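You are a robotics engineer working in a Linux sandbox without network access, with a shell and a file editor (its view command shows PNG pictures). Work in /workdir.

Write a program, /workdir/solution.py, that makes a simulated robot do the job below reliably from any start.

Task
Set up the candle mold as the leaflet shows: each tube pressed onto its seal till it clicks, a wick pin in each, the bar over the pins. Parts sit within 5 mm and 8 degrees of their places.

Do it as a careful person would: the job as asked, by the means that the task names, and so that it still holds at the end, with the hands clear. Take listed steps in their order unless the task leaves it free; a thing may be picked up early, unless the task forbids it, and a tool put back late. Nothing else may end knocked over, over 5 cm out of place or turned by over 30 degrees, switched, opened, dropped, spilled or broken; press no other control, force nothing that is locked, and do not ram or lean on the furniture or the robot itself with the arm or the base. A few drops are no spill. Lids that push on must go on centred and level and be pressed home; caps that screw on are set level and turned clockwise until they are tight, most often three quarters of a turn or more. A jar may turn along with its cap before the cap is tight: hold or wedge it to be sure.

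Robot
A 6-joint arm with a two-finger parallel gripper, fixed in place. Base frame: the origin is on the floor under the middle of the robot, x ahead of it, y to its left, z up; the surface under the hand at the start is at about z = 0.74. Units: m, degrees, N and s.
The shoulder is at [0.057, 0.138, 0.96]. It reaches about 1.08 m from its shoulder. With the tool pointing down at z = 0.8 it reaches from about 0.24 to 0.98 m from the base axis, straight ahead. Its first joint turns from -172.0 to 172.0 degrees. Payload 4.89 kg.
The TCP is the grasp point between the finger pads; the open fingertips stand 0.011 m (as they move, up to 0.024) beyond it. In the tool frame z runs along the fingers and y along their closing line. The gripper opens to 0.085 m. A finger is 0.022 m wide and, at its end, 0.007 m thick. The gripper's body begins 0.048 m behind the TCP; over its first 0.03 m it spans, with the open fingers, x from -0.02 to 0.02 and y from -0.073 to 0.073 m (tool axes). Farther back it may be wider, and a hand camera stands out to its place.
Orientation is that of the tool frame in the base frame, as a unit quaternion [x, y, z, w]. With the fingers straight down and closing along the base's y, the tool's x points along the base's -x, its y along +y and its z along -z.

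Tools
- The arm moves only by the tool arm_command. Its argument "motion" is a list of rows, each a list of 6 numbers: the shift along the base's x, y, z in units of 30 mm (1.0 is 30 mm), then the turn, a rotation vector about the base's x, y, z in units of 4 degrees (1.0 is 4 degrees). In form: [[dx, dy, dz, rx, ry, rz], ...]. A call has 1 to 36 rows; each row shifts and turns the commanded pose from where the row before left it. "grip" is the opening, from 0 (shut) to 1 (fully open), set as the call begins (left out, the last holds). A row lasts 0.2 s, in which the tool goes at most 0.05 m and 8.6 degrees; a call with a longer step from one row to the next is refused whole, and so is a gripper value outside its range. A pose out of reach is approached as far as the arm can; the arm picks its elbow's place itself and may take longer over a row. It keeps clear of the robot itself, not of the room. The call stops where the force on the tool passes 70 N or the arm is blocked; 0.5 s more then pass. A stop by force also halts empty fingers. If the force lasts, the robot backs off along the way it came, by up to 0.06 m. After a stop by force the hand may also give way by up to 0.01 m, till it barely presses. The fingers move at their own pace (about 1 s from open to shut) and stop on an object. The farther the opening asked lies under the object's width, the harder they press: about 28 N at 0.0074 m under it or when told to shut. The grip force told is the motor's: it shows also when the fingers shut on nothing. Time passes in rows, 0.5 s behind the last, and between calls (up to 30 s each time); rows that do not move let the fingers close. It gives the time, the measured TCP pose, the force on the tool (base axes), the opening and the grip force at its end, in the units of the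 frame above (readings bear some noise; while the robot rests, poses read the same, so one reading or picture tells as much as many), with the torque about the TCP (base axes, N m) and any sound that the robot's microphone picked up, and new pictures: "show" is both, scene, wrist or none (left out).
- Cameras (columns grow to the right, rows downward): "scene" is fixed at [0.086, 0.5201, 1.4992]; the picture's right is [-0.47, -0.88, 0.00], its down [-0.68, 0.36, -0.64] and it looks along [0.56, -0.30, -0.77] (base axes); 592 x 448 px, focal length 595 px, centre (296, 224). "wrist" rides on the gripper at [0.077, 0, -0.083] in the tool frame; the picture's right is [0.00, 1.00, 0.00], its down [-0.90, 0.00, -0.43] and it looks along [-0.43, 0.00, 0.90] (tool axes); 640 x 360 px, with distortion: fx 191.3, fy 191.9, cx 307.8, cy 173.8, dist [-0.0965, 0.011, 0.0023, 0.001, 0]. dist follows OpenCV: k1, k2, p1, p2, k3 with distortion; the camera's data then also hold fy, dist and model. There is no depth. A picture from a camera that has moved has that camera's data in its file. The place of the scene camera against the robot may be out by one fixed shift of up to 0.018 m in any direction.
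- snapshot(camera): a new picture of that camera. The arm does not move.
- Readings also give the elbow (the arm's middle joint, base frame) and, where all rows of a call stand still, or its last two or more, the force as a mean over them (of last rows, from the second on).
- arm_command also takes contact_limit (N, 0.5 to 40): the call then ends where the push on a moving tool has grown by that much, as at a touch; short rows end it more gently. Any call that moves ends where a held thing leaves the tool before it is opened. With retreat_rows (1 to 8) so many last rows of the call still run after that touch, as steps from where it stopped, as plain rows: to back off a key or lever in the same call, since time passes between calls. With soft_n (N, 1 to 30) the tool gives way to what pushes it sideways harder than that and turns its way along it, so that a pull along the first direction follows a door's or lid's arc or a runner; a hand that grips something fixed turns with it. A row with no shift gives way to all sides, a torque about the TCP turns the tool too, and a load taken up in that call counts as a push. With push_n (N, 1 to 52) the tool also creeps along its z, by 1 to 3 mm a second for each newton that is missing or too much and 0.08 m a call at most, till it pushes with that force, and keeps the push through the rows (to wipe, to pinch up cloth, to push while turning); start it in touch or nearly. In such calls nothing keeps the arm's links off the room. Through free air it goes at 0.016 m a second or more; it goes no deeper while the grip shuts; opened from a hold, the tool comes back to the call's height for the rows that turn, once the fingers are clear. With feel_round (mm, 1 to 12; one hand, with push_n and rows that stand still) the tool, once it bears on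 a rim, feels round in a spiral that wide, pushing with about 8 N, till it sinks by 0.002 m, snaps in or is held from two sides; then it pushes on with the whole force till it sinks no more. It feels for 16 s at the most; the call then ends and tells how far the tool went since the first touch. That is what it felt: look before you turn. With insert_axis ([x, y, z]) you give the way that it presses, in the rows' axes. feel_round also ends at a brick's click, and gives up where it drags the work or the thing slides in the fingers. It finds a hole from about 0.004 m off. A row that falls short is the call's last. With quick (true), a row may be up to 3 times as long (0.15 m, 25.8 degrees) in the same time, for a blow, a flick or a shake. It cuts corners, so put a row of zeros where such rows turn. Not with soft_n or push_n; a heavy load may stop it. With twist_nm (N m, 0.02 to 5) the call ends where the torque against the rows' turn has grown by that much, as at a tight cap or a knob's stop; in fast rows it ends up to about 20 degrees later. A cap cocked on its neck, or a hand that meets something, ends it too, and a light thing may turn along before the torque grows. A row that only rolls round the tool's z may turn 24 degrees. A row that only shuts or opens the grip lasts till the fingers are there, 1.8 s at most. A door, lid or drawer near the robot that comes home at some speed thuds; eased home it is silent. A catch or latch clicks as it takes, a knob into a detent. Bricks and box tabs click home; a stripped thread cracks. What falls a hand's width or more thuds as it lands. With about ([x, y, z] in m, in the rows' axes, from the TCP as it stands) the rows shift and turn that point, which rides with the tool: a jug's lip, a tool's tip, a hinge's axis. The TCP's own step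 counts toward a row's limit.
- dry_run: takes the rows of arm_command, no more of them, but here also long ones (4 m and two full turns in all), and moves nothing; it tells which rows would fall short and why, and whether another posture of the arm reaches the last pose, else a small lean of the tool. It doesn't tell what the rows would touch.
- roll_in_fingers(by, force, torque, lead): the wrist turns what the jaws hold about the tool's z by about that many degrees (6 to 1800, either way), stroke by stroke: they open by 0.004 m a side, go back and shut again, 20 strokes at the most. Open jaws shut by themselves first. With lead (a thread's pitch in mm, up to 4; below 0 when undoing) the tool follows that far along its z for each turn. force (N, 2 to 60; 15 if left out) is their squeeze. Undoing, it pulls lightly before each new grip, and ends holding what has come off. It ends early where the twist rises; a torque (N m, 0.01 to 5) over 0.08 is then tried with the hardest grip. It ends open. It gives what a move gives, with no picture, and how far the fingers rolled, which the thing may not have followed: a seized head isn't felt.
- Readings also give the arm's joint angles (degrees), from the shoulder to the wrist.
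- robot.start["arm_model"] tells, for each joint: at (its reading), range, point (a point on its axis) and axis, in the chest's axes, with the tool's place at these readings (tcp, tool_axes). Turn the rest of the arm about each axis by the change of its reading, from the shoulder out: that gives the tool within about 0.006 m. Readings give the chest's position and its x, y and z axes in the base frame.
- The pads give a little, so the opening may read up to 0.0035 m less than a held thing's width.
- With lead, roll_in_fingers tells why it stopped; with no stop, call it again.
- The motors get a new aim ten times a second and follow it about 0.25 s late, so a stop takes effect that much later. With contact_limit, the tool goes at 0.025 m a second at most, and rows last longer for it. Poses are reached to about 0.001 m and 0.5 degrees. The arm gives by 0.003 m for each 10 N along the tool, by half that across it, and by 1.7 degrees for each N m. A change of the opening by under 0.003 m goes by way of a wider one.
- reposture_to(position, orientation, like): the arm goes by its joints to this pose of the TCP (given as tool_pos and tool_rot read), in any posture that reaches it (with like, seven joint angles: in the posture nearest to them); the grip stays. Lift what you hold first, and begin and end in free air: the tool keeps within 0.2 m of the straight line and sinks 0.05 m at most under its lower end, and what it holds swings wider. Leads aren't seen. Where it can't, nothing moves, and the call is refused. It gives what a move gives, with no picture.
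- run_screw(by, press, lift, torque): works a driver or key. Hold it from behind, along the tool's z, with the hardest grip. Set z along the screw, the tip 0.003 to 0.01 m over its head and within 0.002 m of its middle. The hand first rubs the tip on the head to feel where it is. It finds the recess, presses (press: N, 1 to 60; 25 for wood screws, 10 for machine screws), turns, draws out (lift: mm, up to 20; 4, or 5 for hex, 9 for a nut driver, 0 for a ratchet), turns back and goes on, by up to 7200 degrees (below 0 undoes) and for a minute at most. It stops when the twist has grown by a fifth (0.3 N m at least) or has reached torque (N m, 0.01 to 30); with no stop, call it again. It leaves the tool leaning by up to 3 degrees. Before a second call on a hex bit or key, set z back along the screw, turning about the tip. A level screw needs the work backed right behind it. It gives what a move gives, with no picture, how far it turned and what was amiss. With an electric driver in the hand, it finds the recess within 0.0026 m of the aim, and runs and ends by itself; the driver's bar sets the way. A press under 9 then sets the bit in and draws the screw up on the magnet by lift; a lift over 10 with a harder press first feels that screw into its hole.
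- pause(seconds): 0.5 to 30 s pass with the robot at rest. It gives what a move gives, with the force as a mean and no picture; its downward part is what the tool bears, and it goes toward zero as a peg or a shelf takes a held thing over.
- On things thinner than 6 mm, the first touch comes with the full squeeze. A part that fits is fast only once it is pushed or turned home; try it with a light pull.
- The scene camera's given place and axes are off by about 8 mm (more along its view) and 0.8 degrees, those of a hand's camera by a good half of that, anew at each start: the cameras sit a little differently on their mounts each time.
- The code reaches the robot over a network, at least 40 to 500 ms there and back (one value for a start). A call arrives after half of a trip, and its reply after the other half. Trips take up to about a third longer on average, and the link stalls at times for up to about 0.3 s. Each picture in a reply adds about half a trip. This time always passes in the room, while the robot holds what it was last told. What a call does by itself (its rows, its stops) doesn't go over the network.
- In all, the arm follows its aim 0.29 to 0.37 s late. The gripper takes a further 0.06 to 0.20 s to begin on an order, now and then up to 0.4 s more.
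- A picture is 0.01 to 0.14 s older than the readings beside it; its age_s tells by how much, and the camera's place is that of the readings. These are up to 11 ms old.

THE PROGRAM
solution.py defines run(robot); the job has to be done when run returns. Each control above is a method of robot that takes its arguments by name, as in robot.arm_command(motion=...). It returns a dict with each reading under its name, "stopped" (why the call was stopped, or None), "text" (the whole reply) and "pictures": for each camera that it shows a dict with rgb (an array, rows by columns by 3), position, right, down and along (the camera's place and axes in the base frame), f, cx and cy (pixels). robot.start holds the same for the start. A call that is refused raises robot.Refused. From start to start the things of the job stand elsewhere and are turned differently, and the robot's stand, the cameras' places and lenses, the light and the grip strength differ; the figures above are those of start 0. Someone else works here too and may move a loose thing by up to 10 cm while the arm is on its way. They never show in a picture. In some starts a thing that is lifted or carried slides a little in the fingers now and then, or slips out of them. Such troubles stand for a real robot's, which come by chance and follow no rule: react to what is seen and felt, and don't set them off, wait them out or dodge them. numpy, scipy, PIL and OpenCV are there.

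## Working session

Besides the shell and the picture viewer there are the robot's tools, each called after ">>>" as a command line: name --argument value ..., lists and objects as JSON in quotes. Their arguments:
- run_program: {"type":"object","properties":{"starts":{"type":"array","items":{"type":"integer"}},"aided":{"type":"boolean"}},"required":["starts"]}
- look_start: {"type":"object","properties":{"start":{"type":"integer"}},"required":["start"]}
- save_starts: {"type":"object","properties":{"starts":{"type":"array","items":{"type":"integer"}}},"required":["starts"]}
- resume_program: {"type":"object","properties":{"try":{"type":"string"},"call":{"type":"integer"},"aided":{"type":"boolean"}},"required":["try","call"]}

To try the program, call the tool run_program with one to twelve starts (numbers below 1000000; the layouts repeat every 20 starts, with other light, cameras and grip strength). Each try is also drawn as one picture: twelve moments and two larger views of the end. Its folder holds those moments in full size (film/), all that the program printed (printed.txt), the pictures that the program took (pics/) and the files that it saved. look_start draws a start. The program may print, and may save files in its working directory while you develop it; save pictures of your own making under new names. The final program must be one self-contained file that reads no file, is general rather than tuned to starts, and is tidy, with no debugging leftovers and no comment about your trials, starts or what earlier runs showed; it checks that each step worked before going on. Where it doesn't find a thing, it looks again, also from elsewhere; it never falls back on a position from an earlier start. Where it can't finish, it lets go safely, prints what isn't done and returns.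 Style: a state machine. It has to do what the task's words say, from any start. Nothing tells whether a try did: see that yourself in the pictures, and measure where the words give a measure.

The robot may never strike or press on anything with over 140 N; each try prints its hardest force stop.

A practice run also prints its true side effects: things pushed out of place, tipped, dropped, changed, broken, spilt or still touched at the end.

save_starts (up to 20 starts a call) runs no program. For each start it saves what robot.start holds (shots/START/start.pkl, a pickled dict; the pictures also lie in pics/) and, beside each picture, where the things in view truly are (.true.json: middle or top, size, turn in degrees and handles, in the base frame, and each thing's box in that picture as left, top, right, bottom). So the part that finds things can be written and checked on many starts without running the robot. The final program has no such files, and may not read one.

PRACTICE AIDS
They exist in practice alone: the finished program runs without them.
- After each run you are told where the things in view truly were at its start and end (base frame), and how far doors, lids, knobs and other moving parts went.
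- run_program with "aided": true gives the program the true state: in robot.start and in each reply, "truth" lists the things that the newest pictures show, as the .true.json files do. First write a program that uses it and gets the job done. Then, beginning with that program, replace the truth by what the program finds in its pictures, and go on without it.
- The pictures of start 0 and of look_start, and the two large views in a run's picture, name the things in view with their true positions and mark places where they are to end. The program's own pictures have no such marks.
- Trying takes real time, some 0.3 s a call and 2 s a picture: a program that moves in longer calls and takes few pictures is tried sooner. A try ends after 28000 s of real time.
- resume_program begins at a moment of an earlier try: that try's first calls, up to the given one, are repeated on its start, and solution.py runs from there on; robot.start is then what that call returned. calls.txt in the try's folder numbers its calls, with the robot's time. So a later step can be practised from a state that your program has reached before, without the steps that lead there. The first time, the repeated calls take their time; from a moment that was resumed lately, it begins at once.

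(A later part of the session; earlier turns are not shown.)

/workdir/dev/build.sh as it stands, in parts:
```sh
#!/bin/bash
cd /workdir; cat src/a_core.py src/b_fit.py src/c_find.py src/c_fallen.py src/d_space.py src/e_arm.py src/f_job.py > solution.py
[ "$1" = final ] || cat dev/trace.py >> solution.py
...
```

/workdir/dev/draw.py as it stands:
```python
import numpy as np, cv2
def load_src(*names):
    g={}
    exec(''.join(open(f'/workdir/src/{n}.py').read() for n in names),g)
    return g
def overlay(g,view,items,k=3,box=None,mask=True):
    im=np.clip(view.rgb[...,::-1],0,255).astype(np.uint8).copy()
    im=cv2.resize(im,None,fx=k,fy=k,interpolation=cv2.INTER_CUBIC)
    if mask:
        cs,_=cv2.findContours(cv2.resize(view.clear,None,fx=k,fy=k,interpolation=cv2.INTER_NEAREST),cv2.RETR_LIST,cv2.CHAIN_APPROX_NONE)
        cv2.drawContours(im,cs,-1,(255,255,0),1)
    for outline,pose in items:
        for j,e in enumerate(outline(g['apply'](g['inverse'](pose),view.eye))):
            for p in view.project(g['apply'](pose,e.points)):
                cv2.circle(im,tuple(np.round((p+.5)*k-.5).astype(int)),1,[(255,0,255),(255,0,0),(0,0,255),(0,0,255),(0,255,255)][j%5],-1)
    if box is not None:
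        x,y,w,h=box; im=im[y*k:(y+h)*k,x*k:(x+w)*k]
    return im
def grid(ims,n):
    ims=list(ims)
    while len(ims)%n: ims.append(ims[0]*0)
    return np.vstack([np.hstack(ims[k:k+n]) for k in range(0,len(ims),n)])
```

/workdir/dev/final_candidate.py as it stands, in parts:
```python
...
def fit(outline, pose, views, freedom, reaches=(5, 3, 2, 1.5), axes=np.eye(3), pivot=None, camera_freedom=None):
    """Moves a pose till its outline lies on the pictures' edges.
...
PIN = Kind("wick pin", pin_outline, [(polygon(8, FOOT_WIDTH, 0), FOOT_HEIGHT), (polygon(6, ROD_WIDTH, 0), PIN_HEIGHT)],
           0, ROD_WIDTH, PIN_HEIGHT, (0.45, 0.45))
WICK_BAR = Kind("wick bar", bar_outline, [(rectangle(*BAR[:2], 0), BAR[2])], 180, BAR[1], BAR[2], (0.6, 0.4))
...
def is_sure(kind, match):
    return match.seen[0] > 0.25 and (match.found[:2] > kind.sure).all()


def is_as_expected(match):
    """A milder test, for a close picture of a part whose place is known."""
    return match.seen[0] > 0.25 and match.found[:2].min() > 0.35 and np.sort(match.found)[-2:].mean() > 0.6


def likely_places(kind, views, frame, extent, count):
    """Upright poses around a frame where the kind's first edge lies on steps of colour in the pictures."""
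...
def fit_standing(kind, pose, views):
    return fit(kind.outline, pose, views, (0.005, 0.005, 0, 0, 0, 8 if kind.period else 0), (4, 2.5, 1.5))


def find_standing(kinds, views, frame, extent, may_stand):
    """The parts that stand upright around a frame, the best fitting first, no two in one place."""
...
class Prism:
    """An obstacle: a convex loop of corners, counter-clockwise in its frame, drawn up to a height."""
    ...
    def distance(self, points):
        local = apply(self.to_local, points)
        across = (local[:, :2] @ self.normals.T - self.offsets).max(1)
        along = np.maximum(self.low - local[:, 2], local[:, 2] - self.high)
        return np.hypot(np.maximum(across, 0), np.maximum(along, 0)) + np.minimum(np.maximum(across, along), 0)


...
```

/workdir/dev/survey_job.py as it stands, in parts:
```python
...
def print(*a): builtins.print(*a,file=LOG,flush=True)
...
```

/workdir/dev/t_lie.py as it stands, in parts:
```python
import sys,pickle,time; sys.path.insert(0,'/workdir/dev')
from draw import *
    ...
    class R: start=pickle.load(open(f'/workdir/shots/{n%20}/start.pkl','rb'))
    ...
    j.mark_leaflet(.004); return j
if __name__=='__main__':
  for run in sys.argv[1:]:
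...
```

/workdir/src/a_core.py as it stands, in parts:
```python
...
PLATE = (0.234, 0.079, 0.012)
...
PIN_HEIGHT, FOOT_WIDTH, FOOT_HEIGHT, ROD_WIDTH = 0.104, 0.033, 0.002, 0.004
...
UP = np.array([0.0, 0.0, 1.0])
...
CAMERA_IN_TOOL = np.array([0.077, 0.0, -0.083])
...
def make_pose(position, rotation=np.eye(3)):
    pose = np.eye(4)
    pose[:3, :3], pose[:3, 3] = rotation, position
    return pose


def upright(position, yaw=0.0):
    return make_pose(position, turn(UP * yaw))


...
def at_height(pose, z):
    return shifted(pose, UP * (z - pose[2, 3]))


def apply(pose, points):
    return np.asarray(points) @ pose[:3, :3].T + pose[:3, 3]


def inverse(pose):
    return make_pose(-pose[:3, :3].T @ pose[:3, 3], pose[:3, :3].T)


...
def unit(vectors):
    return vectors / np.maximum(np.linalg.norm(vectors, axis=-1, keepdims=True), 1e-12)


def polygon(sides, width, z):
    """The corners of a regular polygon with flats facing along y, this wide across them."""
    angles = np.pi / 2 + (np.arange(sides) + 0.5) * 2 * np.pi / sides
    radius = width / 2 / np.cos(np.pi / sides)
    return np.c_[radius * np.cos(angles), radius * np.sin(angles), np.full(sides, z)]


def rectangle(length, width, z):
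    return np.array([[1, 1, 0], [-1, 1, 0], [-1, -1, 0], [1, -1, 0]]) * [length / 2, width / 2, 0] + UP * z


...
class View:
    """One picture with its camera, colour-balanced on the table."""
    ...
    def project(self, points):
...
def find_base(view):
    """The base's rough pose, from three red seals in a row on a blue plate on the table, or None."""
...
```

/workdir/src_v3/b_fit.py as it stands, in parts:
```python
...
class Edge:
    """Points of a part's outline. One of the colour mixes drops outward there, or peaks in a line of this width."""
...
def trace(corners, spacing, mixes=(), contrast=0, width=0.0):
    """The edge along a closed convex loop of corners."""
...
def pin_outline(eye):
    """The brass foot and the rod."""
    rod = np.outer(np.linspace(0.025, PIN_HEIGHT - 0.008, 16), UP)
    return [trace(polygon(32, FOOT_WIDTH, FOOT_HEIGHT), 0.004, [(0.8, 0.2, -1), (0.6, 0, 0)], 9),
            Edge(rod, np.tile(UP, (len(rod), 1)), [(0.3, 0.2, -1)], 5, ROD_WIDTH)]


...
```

View /workdir/runs/038_start5609/film.png

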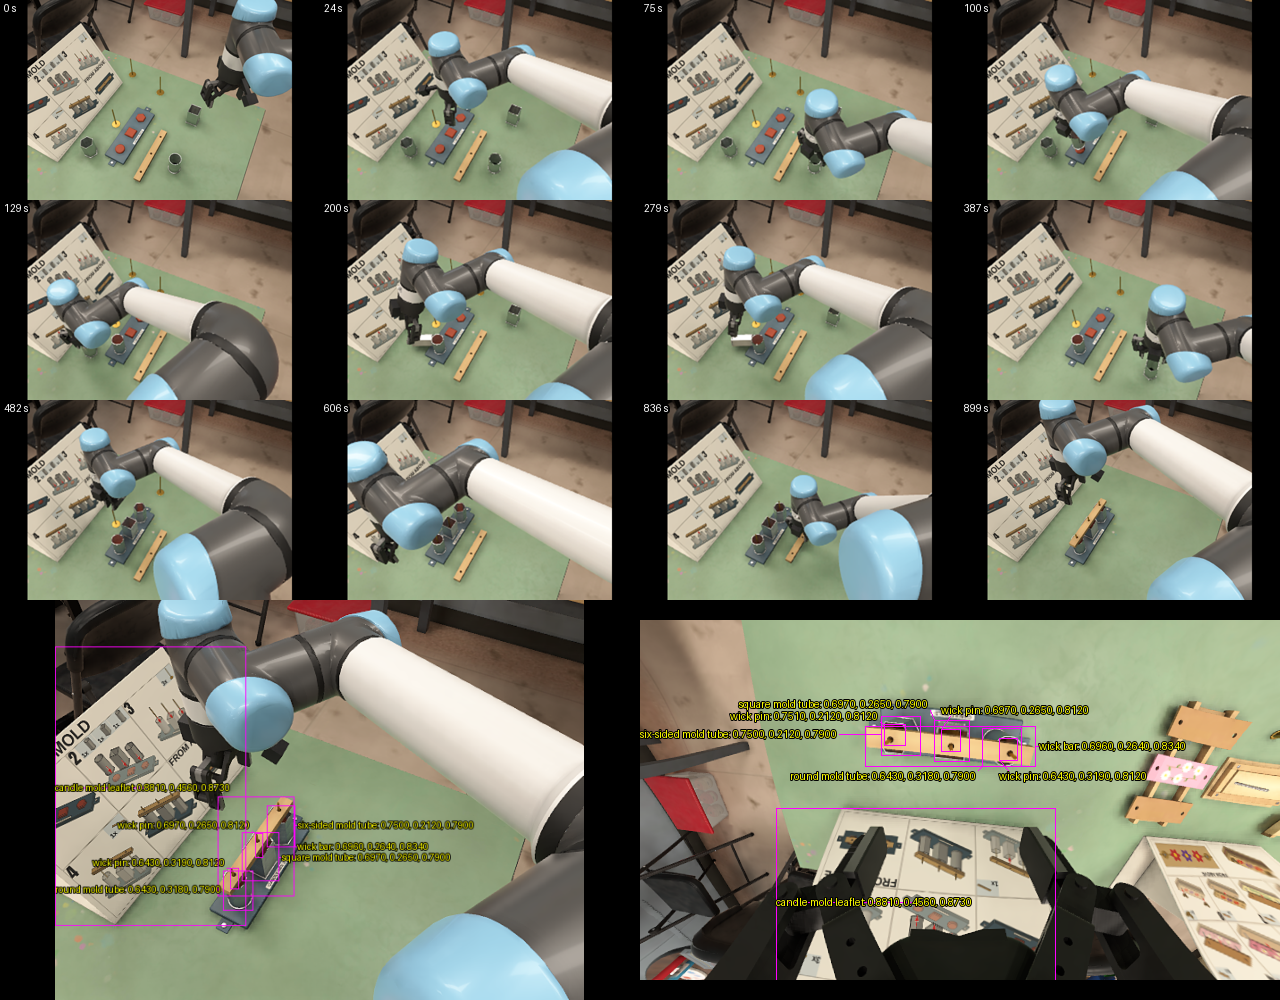

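```bash
cd /workdir; ls runs/038_start5609 runs/038_start5609/film; ls runs/038_start5609/pics | wc -l; ls runs/038_start5609/pics | head -6; cat runs/038_start5609/pics/$(ls runs/038_start5609/pics | grep json | sed -n 12p) | head -c 900; echo; for d in runs/038_*; do echo $d $(ls $d/pics | grep -c png) $(wc -c < $d/printed.txt); done
```

```text
runs/038_start5609:
calls.txt
film
film.png
pics
printed.txt
solution.py

runs/038_start5609/film:
00_0s.png
01_24s.png
02_75s.png
03_100s.png
04_129s.png
05_200s.png
06_279s.png
07_387s.png
08_482s.png
09_606s.png
10_836s.png
11_899s.png
234
000_scene.json
000_scene.png
000_wrist.json
000_wrist.png
004_wrist.json
004_wrist.png
{"position": [0.5598, 0.0864, 0.9609], "right": [-0.8675, -0.4974, -0.0046], "down": [-0.4512, 0.7829, 0.4286], "along": [-0.2095, 0.3738, -0.9035], "f": 191.3, "cx": 307.8, "cy": 173.8, "fy": 191.9, "dist": [-0.0965, 0.011, 0.0023, 0.001, 0], "model": "radial", "age_s": 0.03}
runs/038_start10116 69 0
runs/038_start11217 75 0
runs/038_start1203 69 0
runs/038_start12318 77 0
runs/038_start2304 69 0
runs/038_start3405 70 0
runs/038_start4507 69 0
runs/038_start5609 117 0
runs/038_start6710 90 0
runs/038_start7812 69 0
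runs/038_start8913 106 0
runs/038_start9015 75 0
```

```bash
cd /workdir && cat > dev/events.py <<'EOF'
import sys,glob,json,os,cv2,numpy as np
rows=[]
for d in sorted(glob.glob(f'/workdir/runs/{sys.argv[1]}_*')):
    F=sorted(glob.glob(d+'/pics/*_wrist.json'))[1:]
    T={int(l.split()[0]):float(l.split()[1]) for l in open(d+'/calls.txt')}
    P=np.array([json.load(open(f))['position'] for f in F]); n=[int(os.path.basename(f).split('_')[0]) for f in F]
    # a search round 0: three pictures at one height, 0.2 m apart
    ev=[i for i in range(9,len(F)-2) if P[i:i+3,2].min()>1.04 and all(.12<np.linalg.norm(P[k+1]-P[k])<.26 for k in (i,i+1)) and np.ptp(P[i:i+3,2])<.04 and np.linalg.norm(P[i+2]-P[i])>.3]
    print(os.path.basename(d),len(F),[(n[i],T[n[i]]) for i in ev])
    for i in ev:
        ims=[cv2.resize(cv2.imread(F[k].replace('.json','.png')),(320,180),interpolation=cv2.INTER_AREA) for k in (i-2,i-1,i,i+1,i+2)]
        cv2.putText(ims[0],'%s t=%d'%(d.split('start')[1],T[n[i]]),(3,16),0,.55,(0,255,255),2); rows.append(np.hstack(ims))
if rows: cv2.imwrite('/workdir/v/events_%s.png'%sys.argv[1],np.vstack(rows))
EOF
python dev/events.py 038
```

```text
038_start10116 67 []
038_start11217 73 [(191, 410.3)]
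038_start1203 67 []
038_start12318 75 [(221, 445.2)]
038_start2304 67 []
038_start3405 68 []
038_start4507 67 []
038_start5609 115 [(87, 243.2), (144, 403.4), (300, 715.9), (377, 861.7), (391, 877.3)]
038_start6710 88 [(149, 269.9), (253, 454.2), (275, 493.2)]
038_start7812 67 []
038_start8913 104 [(99, 228.8), (152, 328.9), (204, 433.9), (229, 476.1), (286, 584.8)]
038_start9015 73 [(43, 124.4)]
```

```bash
cd /workdir && python - <<'EOF'
import glob,json,os,numpy as np
for s in (5609,6710,8913,11217,12318,9015,3405):
    d=f'runs/038_start{s}'; F=sorted(glob.glob(d+'/pics/*_wrist.json'))[10:]
    T={int(l.split()[0]):float(l.split()[1]) for l in open(d+'/calls.txt')}
    print(s,' '.join('%d:%d'%(int(os.path.basename(f).split('_')[0]),round(json.load(open(f))['position'][2]*100)) for f in F)); print()
EOF
```

```text
5609 30:96 35:93 38:89 49:89 51:90 54:94 56:92 64:98 66:96 71:93 74:89 78:89 81:90 87:107 89:107 91:107 95:99 97:99 100:99 102:99 105:99 107:99 111:102 113:102 116:102 118:102 120:102 123:102 144:107 146:107 149:107 151:99 154:99 156:99 158:99 161:99 163:99 165:96 171:93 173:89 176:89 178:90 181:94 184:92 189:98 191:99 195:96 197:91 202:91 204:92 207:96 214:95 219:101 221:96 226:96 228:92 230:92 232:93 234:104 239:102 254:99 256:96 261:96 263:92 267:92 269:93 271:104 276:102 294:99 296:99 300:107 302:107 304:107 306:104 308:104 312:104 314:104 316:104 319:104 329:96 331:106 336:105 352:102 354:96 359:87 361:85 370:85 373:86 377:107 379:107 381:107 383:96 387:87 391:107 393:107 395:107 397:96 402:87 404:85 408:85 410:86 412:100 416:99 445:99 447:108 449:108

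6710 29:96 34:93 37:89 45:89 47:90 50:94 54:92 61:99 63:96 68:93 71:89 75:89 78:90 81:94 87:92 94:98 96:96 100:92 102:88 111:89 113:90 116:94 122:92 129:98 131:96 135:96 137:92 141:92 144:93 149:107 152:107 154:107 157:96 161:96 163:92 168:92 170:93 172:104 177:102 188:99 190:96 194:96 197:92 200:92 202:93 204:104 206:102 215:99 217:96 221:96 223:92 228:92 230:93 233:104 235:102 244:99 247:96 250:87 253:107 255:107 258:107 260:96 263:87 266:85 268:85 270:86 275:107 277:107 280:107 282:96 285:87 287:85 291:85 294:86 296:100 299:99 313:99 315:108 317:107

8913 29:96 34:93 37:89 44:89 47:90 50:94 52:92 59:98 61:96 66:93 69:89 72:89 75:90 78:94 81:92 87:98 90:96 94:93 99:107 101:107 103:107 106:94 109:91 112:87 117:87 119:88 122:92 124:90 130:97 132:96 137:96 140:92 144:92 146:93 152:107 154:107 157:107 159:96 163:96 166:92 168:92 170:93 173:104 175:103 185:99 187:96 191:96 194:92 197:92 199:93 204:107 207:107 209:107 211:96 215:96 217:92 221:92 223:93 229:107 231:107 233:107 235:96 240:96 242:92 247:92 249:93 251:104 254:102 267:99 270:95 274:95 276:90 278:90 280:91 286:107 288:107 290:107 292:95 296:95 299:90 307:90 309:91 311:102 313:101 323:97 325:96 329:87 331:85 335:85 338:86 340:100 342:99 351:99 354:107 356:107

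11217 29:96 34:93 37:89 42:89 44:90 47:93 50:92 59:99 62:96 67:93 69:89 75:89 78:90 81:94 83:92 89:98 91:96 96:93 99:89 108:89 110:90 113:94 115:92 121:99 123:96 126:96 129:92 132:92 134:93 137:104 139:103 150:99 152:96 156:96 158:92 161:92 163:93 166:104 174:102 186:99 189:99 191:107 193:107 196:107 198:104 200:104 203:104 205:104 208:104 210:104 220:96 222:106 226:105 235:101 237:96 240:87 243:85 248:85 250:86 252:100 255:99 270:99 272:107 275:107

12318 29:96 33:92 36:88 39:88 42:90 45:93 54:92 61:98 63:96 68:93 71:89 73:89 75:90 79:94 82:92 89:98 92:96 96:92 99:89 102:89 105:90 107:94 110:92 115:98 118:96 122:96 125:92 128:92 130:93 133:104 135:102 145:99 147:96 152:96 154:92 156:92 158:93 161:104 163:102 174:99 176:96 181:96 183:92 185:92 187:93 189:104 193:103 203:99 205:96 208:87 210:85 214:85 216:86 221:107 224:107 226:107 228:96 233:87 235:85 238:85 240:86 242:100 244:99 255:99 257:108 260:108

9015 29:96 32:96 38:93 43:107 45:107 48:107 51:96 56:93 58:89 61:89 63:90 66:93 68:92 75:98 78:96 82:93 85:89 88:89 91:90 93:94 97:92 103:99 105:96 110:93 112:88 115:89 118:90 120:94 123:92 135:99 137:96 141:96 143:92 146:92 148:93 151:104 154:102 167:99 169:96 173:96 175:92 178:92 180:93 183:104 185:102 198:99 200:96 204:96 207:92 210:92 212:93 214:104 221:102 230:99 232:96 237:87 239:85 242:85 244:86 247:100 251:99 261:99 264:108 266:108

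3405 29:96 32:96 37:93 39:89 43:89 46:90 49:94 55:92 62:99 65:96 69:93 71:89 78:89 80:90 83:94 85:92 94:99 96:96 101:93 103:88 109:89 111:90 114:94 116:92 123:98 125:96 129:96 131:92 135:92 138:93 140:104 149:102 163:99 166:96 170:96 172:92 174:92 177:93 179:104 186:103 201:99 203:96 206:96 209:92 213:92 215:93 217:104 222:103 236:99 238:96 241:87 243:85 245:85 248:86 250:100 253:99 267:99 269:108 271:108
```

```bash
cd /workdir && python - <<'EOF'
import glob,os,cv2,numpy as np
E=[(5609,87),(5609,300),(5609,377),(5609,391),(6710,149),(6710,253),(6710,275),(8913,99),(8913,152),(8913,204),(8913,229),(8913,286),(11217,191),(12318,221),(9015,43)]
cells=[]
for s,c in E:
    F=sorted(glob.glob(f'runs/038_start{s}/pics/*_wrist.png')); n=[int(os.path.basename(f).split('_')[0]) for f in F]; i=n.index(c)
    ims=[cv2.resize(cv2.imread(F[k])[:, 100:540],(264,216),interpolation=cv2.INTER_AREA) for k in (i-1,i+1)]
    cv2.putText(ims[0],f'{s} #{n[i-1]}',(3,16),0,.55,(0,255,255),2); cells.append(np.hstack(ims+[np.zeros((216,6,3),np.uint8)]))
cv2.imwrite('v/events_038.png',np.vstack([np.hstack(cells[k:k+3]) for k in range(0,15,3)]))
EOF
```

```text
(no output)
```

View /workdir/v/events_038.png

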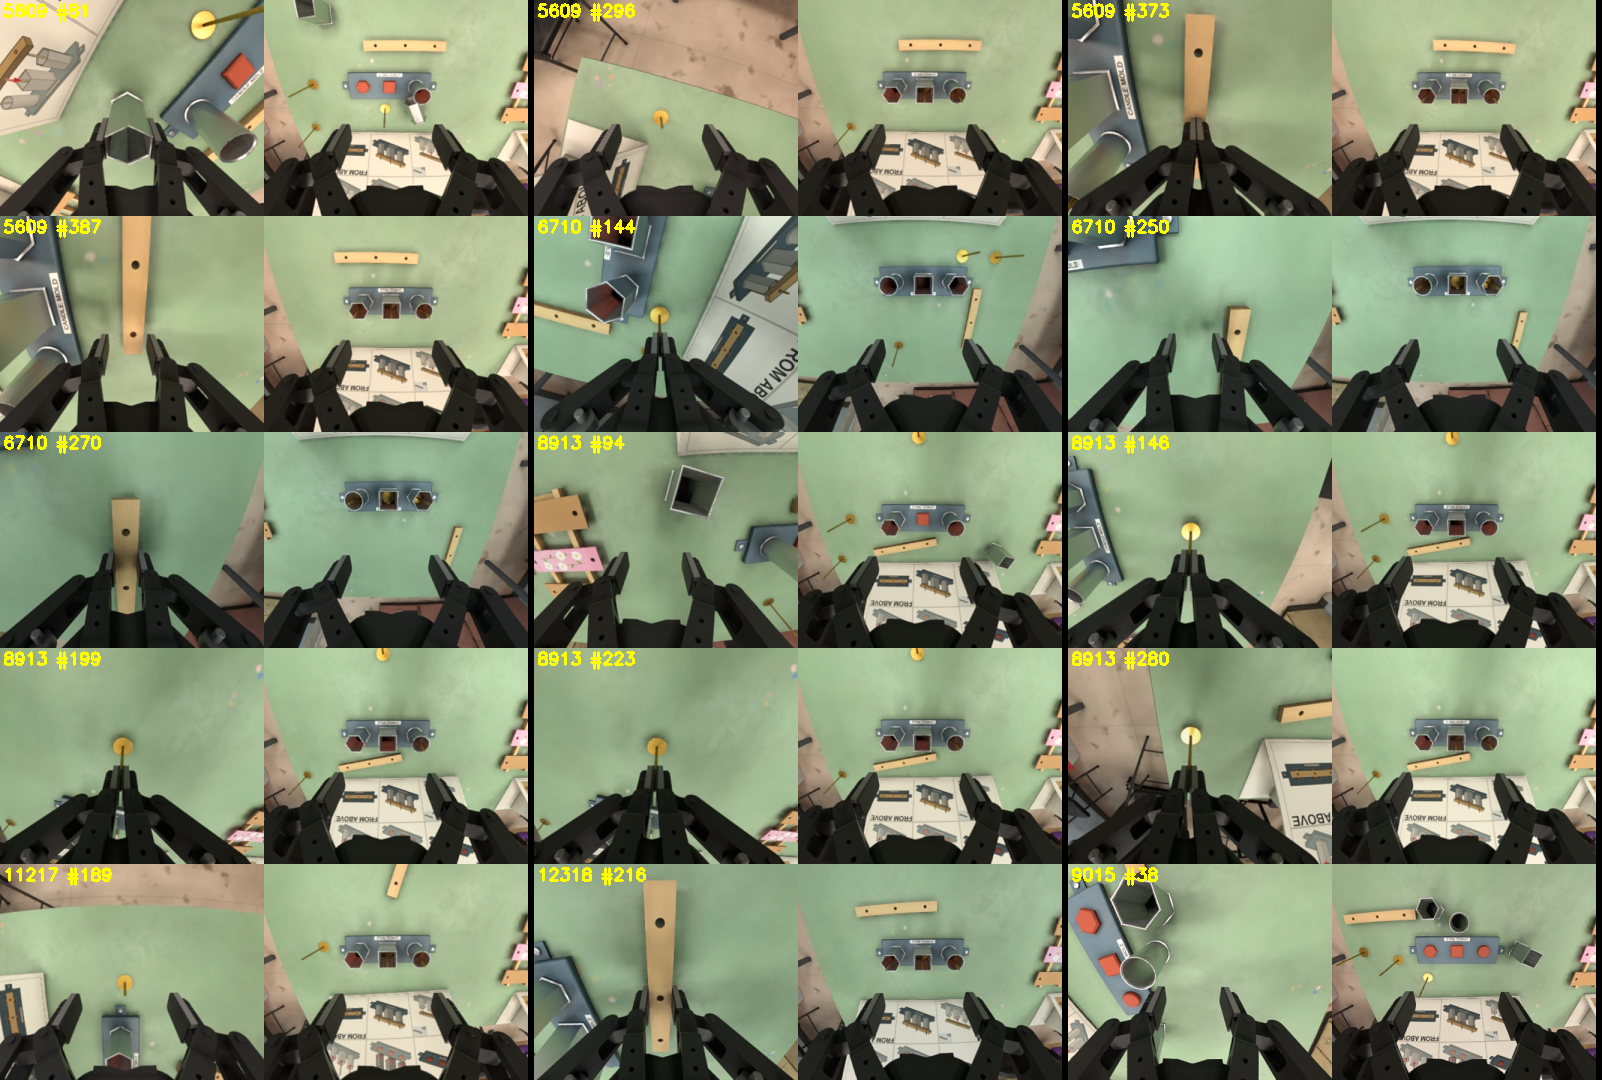

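```bash
cd /workdir && cat > dev/t_endon.py <<'EOF'
import sys,glob,json,os; sys.path.insert(0,'/workdir/dev')
from t_lie import *
def load(run):
    out={}
    for f in sorted(glob.glob(f'/workdir/runs/{run}/pics/*_wrist.json'))[1:]:
        p=json.load(open(f)); p['rgb']=cv2.imread(f.replace('.json','.png'))[...,::-1]
        r,d,a=(np.array(p[k]) for k in('right','down','along'))
        z=unit(-.43*d+.9*a); R=np.c_[np.cross(r,z),r,z]
        out[int(os.path.basename(f).split('_')[0])]=(p,make_pose(p['position']-R@CAMERA_IN_TOOL,R))
    return out
def calib(P):
    V=[View(p,tool=t) for p,t in list(P.values())[:9]]
    m=fit(base_outline,find_base(V[0]),V,(0.02,0.02,0.01,0,0,5),(14,10,6,4,2,1.5,1.5),camera_freedom=(0.006,0.006,0.006,0.5,0.5,0.5)); return m.pose,m.correction
if __name__=='__main__':
  ims=[]
  for run,c,xy in (('038_start5609',296,(.996,.186)),('038_start11217',189,(.742,.67))):
    P=load(run); base,corr=calib(P); v=View(P[c][0],corr,P[c][1])
    pose=upright([*xy,base[2,3]]); m=fit_standing(PIN,pose,[v])
    print(run,'eye in pin',apply(inverse(pose),v.eye)*1000,m.pose[:3,3]*1000,m.seen*100,m.found*100,m.closeness*100,is_sure(PIN,m),is_as_expected(m))
    print([ (p[:2,3]*1000).round() for p in likely_places(PIN,[v],make_pose(pose[:3,3],base[:3,:3]),(.2,.2),9)])
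    print([(p.kind.name,p.pose[:2,3]*1000) for p in find_standing([PIN,WICK_BAR],[v],make_pose(pose[:3,3],base[:3,:3]),(.2,.2),lambda p:True)])
    x,y=v.project(pose[:3,3]).astype(int); ims+=[overlay(g,v,[],6,(x-30,y-25,60,60),False),overlay(g,v,[(pin_outline,m.pose)],6,(x-30,y-25,60,60),False)]
  cv2.imwrite('/workdir/v/endon.png',np.hstack(ims))
EOF
python dev/t_endon.py
```

```text
038_start5609 eye in pin [ 31.3 -14.2 248.2] [996.1 185.2 739. ] [100. 100.] [96.9 37.5] [94.2 35.2] False True
[array([996., 186.])]
[]
038_start11217 eye in pin [ 37.3   0.9 241.2] [741.5 670.3 739. ] [100. 100.] [96.9 43.8] [95.8 43.2] False True
[array([742., 670.]), array([558., 694.])]
[]
```

View /workdir/v/endon.png

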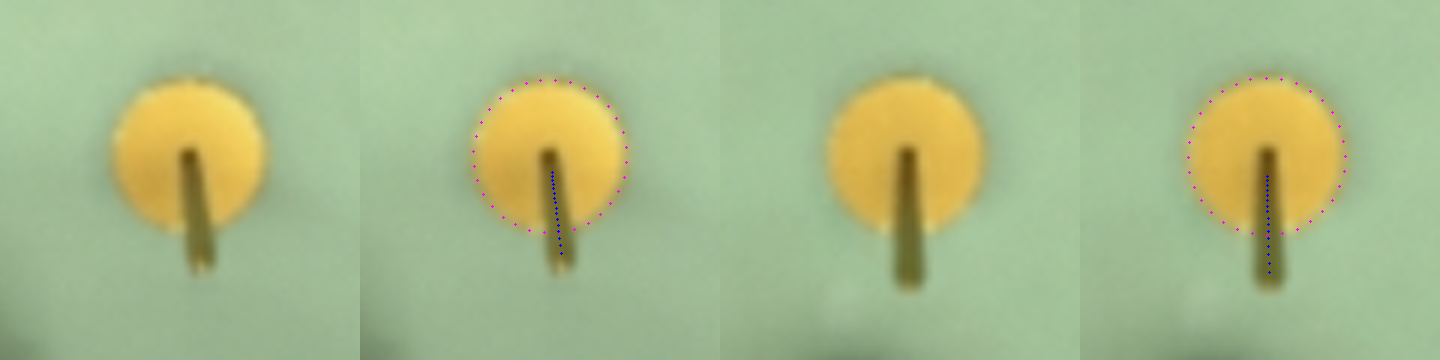

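```bash
cd /workdir && python - <<'EOF'
def sub(p,a,b):
    s=open(p).read(); assert s.count(a)==1,(p,a,s.count(a)); open(p,'w').write(s.replace(a,b))
sub('src/b_fit.py','''    """The brass foot and the rod."""
    rod = np.outer(np.linspace(0.025, PIN_HEIGHT - 0.008, 16), UP)
    return [trace(polygon(32, FOOT_WIDTH, FOOT_HEIGHT), 0.004, [(0.8, 0.2, -1), (0.6, 0, 0)], 9),
            Edge(rod, np.tile(UP, (len(rod), 1)), [(0.3, 0.2, -1)], 5, ROD_WIDTH)]
''','''    """The brass foot and the rod. From steeply above, the rod also shows dark against the foot."""
    rod = np.outer(np.linspace(0.025, PIN_HEIGHT - 0.008, 16), UP)
    mixes = [(0.3, 0.2, -1), (-0.3, -0.2, 0)] if np.hypot(*eye[:2]) < 0.3 * eye[2] else [(0.3, 0.2, -1)]
    return [trace(polygon(32, FOOT_WIDTH, FOOT_HEIGHT), 0.004, [(0.8, 0.2, -1), (0.6, 0, 0)], 9),
            Edge(rod, np.tile(UP, (len(rod), 1)), mixes, 5, ROD_WIDTH)]
''')
EOF
python dev/t_endon.py
cat > dev/t_endon2.py <<'EOF'
import sys; sys.path.insert(0,'/workdir/dev')
from t_endon import *
# every standing pin reported in single pictures, against the start's truth
for run in ('038_start5609','038_start11217','038_start10116','038_start1203','038_start2304','038_start4507'):
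    P=load(run); base,corr=calib(P); n=int(run.split('start')[1])%20
    T=[np.array(t['centre'][:2]) for t in json.load(open(f'/workdir/shots/{n}/pics/000_scene.true.json'))['things'] if t['name']=='wick pin']
    plate=Prism(base,rectangle(PLATE[0]+.04,PLATE[1],0),.012); good=0; bad=[]
    for c,(p,t) in P.items():
        v=View(p,corr,t)
        for part in find_standing([PIN],[v],at_height(make_pose(t[:3,3],base[:3,:3]),base[2,3]),(.2,.2),lambda q: plate.distance(apply(q,[UP*.005]))[0]>.004):
            d=min(np.linalg.norm(part.pose[:2,3]-x) for x in T)
            if d<.003: good+=1
            else: bad.append((c,(part.pose[:2,3]*1000).round().tolist(),round(d*1000)))
    print(run,good,bad)
EOF
python dev/t_endon2.py
```

```text
038_start5609 eye in pin [ 31.3 -14.2 248.2] [996.1 185.2 739. ] [100. 100.] [ 96.9 100. ] [94.6 99.3] True True
[array([996., 186.])]
[('wick pin', array([996.1, 185.2]))]
038_start11217 eye in pin [ 37.3   0.9 241.2] [741.5 670.3 739. ] [100. 100.] [ 96.9 100. ] [95.8 99.6] True True
[array([742., 670.]), array([558., 694.])]
[('wick pin', array([741.5, 670.3]))]
038_start5609 59 [(269, [856.0, 101.0], 4)]
038_start11217 64 [(163, [670.0, 611.0], 5)]
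038_start10116 58 [(146, [513.0, 702.0], 4), (189, [297.0, 573.0], 5), (228, [373.0, 546.0], 5)]
038_start1203 52 [(20, [354.0, 945.0], 271), (139, [451.0, 654.0], 4), (177, [516.0, 732.0], 4)]
038_start2304 31 [(145, [568.0, 223.0], 4), (183, [957.0, 110.0], 3)]
038_start4507 70 [(133, [658.0, 193.0], 5), (168, [647.0, 115.0], 6), (198, [833.0, 90.0], 5)]
```

```bash
cd /workdir && ls && ls dev src && md5sum solution.py dev/final_candidate.py && cat dev/build.sh && wc -l src/*.py solution.py
```

```text
__pycache__
dev
log.txt
pics
runs
shots
solution.py
src
src_v1
src_v2
src_v3
start0
v
dev:
all0.pkl
ba.py
ba2.py
brief.sh
build.sh
data.py
draw.py
ends.py
events.py
fault.py
final_candidate.py
fix0.pkl
flow.py
geo.py
lib0.py
mk_pins.py
mk_tubes.py
mont.py
sheet.py
show.sh
sum.sh
survey_job.py
t5.py
t_area.py
t_base.py
t_close.py
t_dim.py
t_edge.py
t_endon.py
t_endon2.py
t_fallen.py
t_find.py
t_fit.py
t_flip.py
t_flip2.py
t_held.py
t_k.py
t_lat.py
t_leaf.py
t_lie.py
t_lie2.py
t_look.py
t_margin.py
t_moves.py
t_orth.py
t_other.py
t_perch.py
t_pins.py
t_pop.py
t_refuse.py
t_rel.py
t_seed.py
t_shape.py
t_slide.py
t_tubes.py
t_v.py
t_votes.py
trace.py
x0.pkl
x_press.py

src:
a_core.py
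b_fit.py
c_fallen.py
c_find.py
d_space.py
e_arm.py
f_job.py
c037676cc6dea4a0d82814948e62b7f4  solution.py
c037676cc6dea4a0d82814948e62b7f4  dev/final_candidate.py
#!/bin/bash
cd /workdir; cat src/a_core.py src/b_fit.py src/c_find.py src/c_fallen.py src/d_space.py src/e_arm.py src/f_job.py > solution.py
[ "$1" = final ] || cat dev/trace.py >> solution.py
[ "$1" = fault ] && { echo "$2" >> solution.py; cat dev/fault.py >> solution.py; }
python -m py_compile solution.py
   299 src/a_core.py
   209 src/b_fit.py
   153 src/c_fallen.py
   131 src/c_find.py
   129 src/d_space.py
    84 src/e_arm.py
   696 src/f_job.py
  1700 solution.py
  3401 total
```

```bash
cd /workdir && dev/build.sh final && diff dev/final_candidate.py solution.py; md5sum solution.py; awk 'length>120' solution.py | wc -l; ls runs | tail -15
```

```text
386c386
<     """The brass foot and the rod."""
---
>     """The brass foot and the rod. From steeply above, the rod also shows dark against the foot."""
387a388
>     mixes = [(0.3, 0.2, -1), (-0.3, -0.2, 0)] if np.hypot(*eye[:2]) < 0.3 * eye[2] else [(0.3, 0.2, -1)]
389c390
<             Edge(rod, np.tile(UP, (len(rod), 1)), [(0.3, 0.2, -1)], 5, ROD_WIDTH)]
---
>             Edge(rod, np.tile(UP, (len(rod), 1)), mixes, 5, ROD_WIDTH)]
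905bd3549eba78123bc1a738efbcaed4  solution.py
0
037_start87
037_start88
037_start89
038_start10116
038_start11217
038_start1203
038_start12318
038_start2304
038_start3405
038_start4507
038_start5609
038_start6710
038_start7812
038_start8913
038_start9015
```

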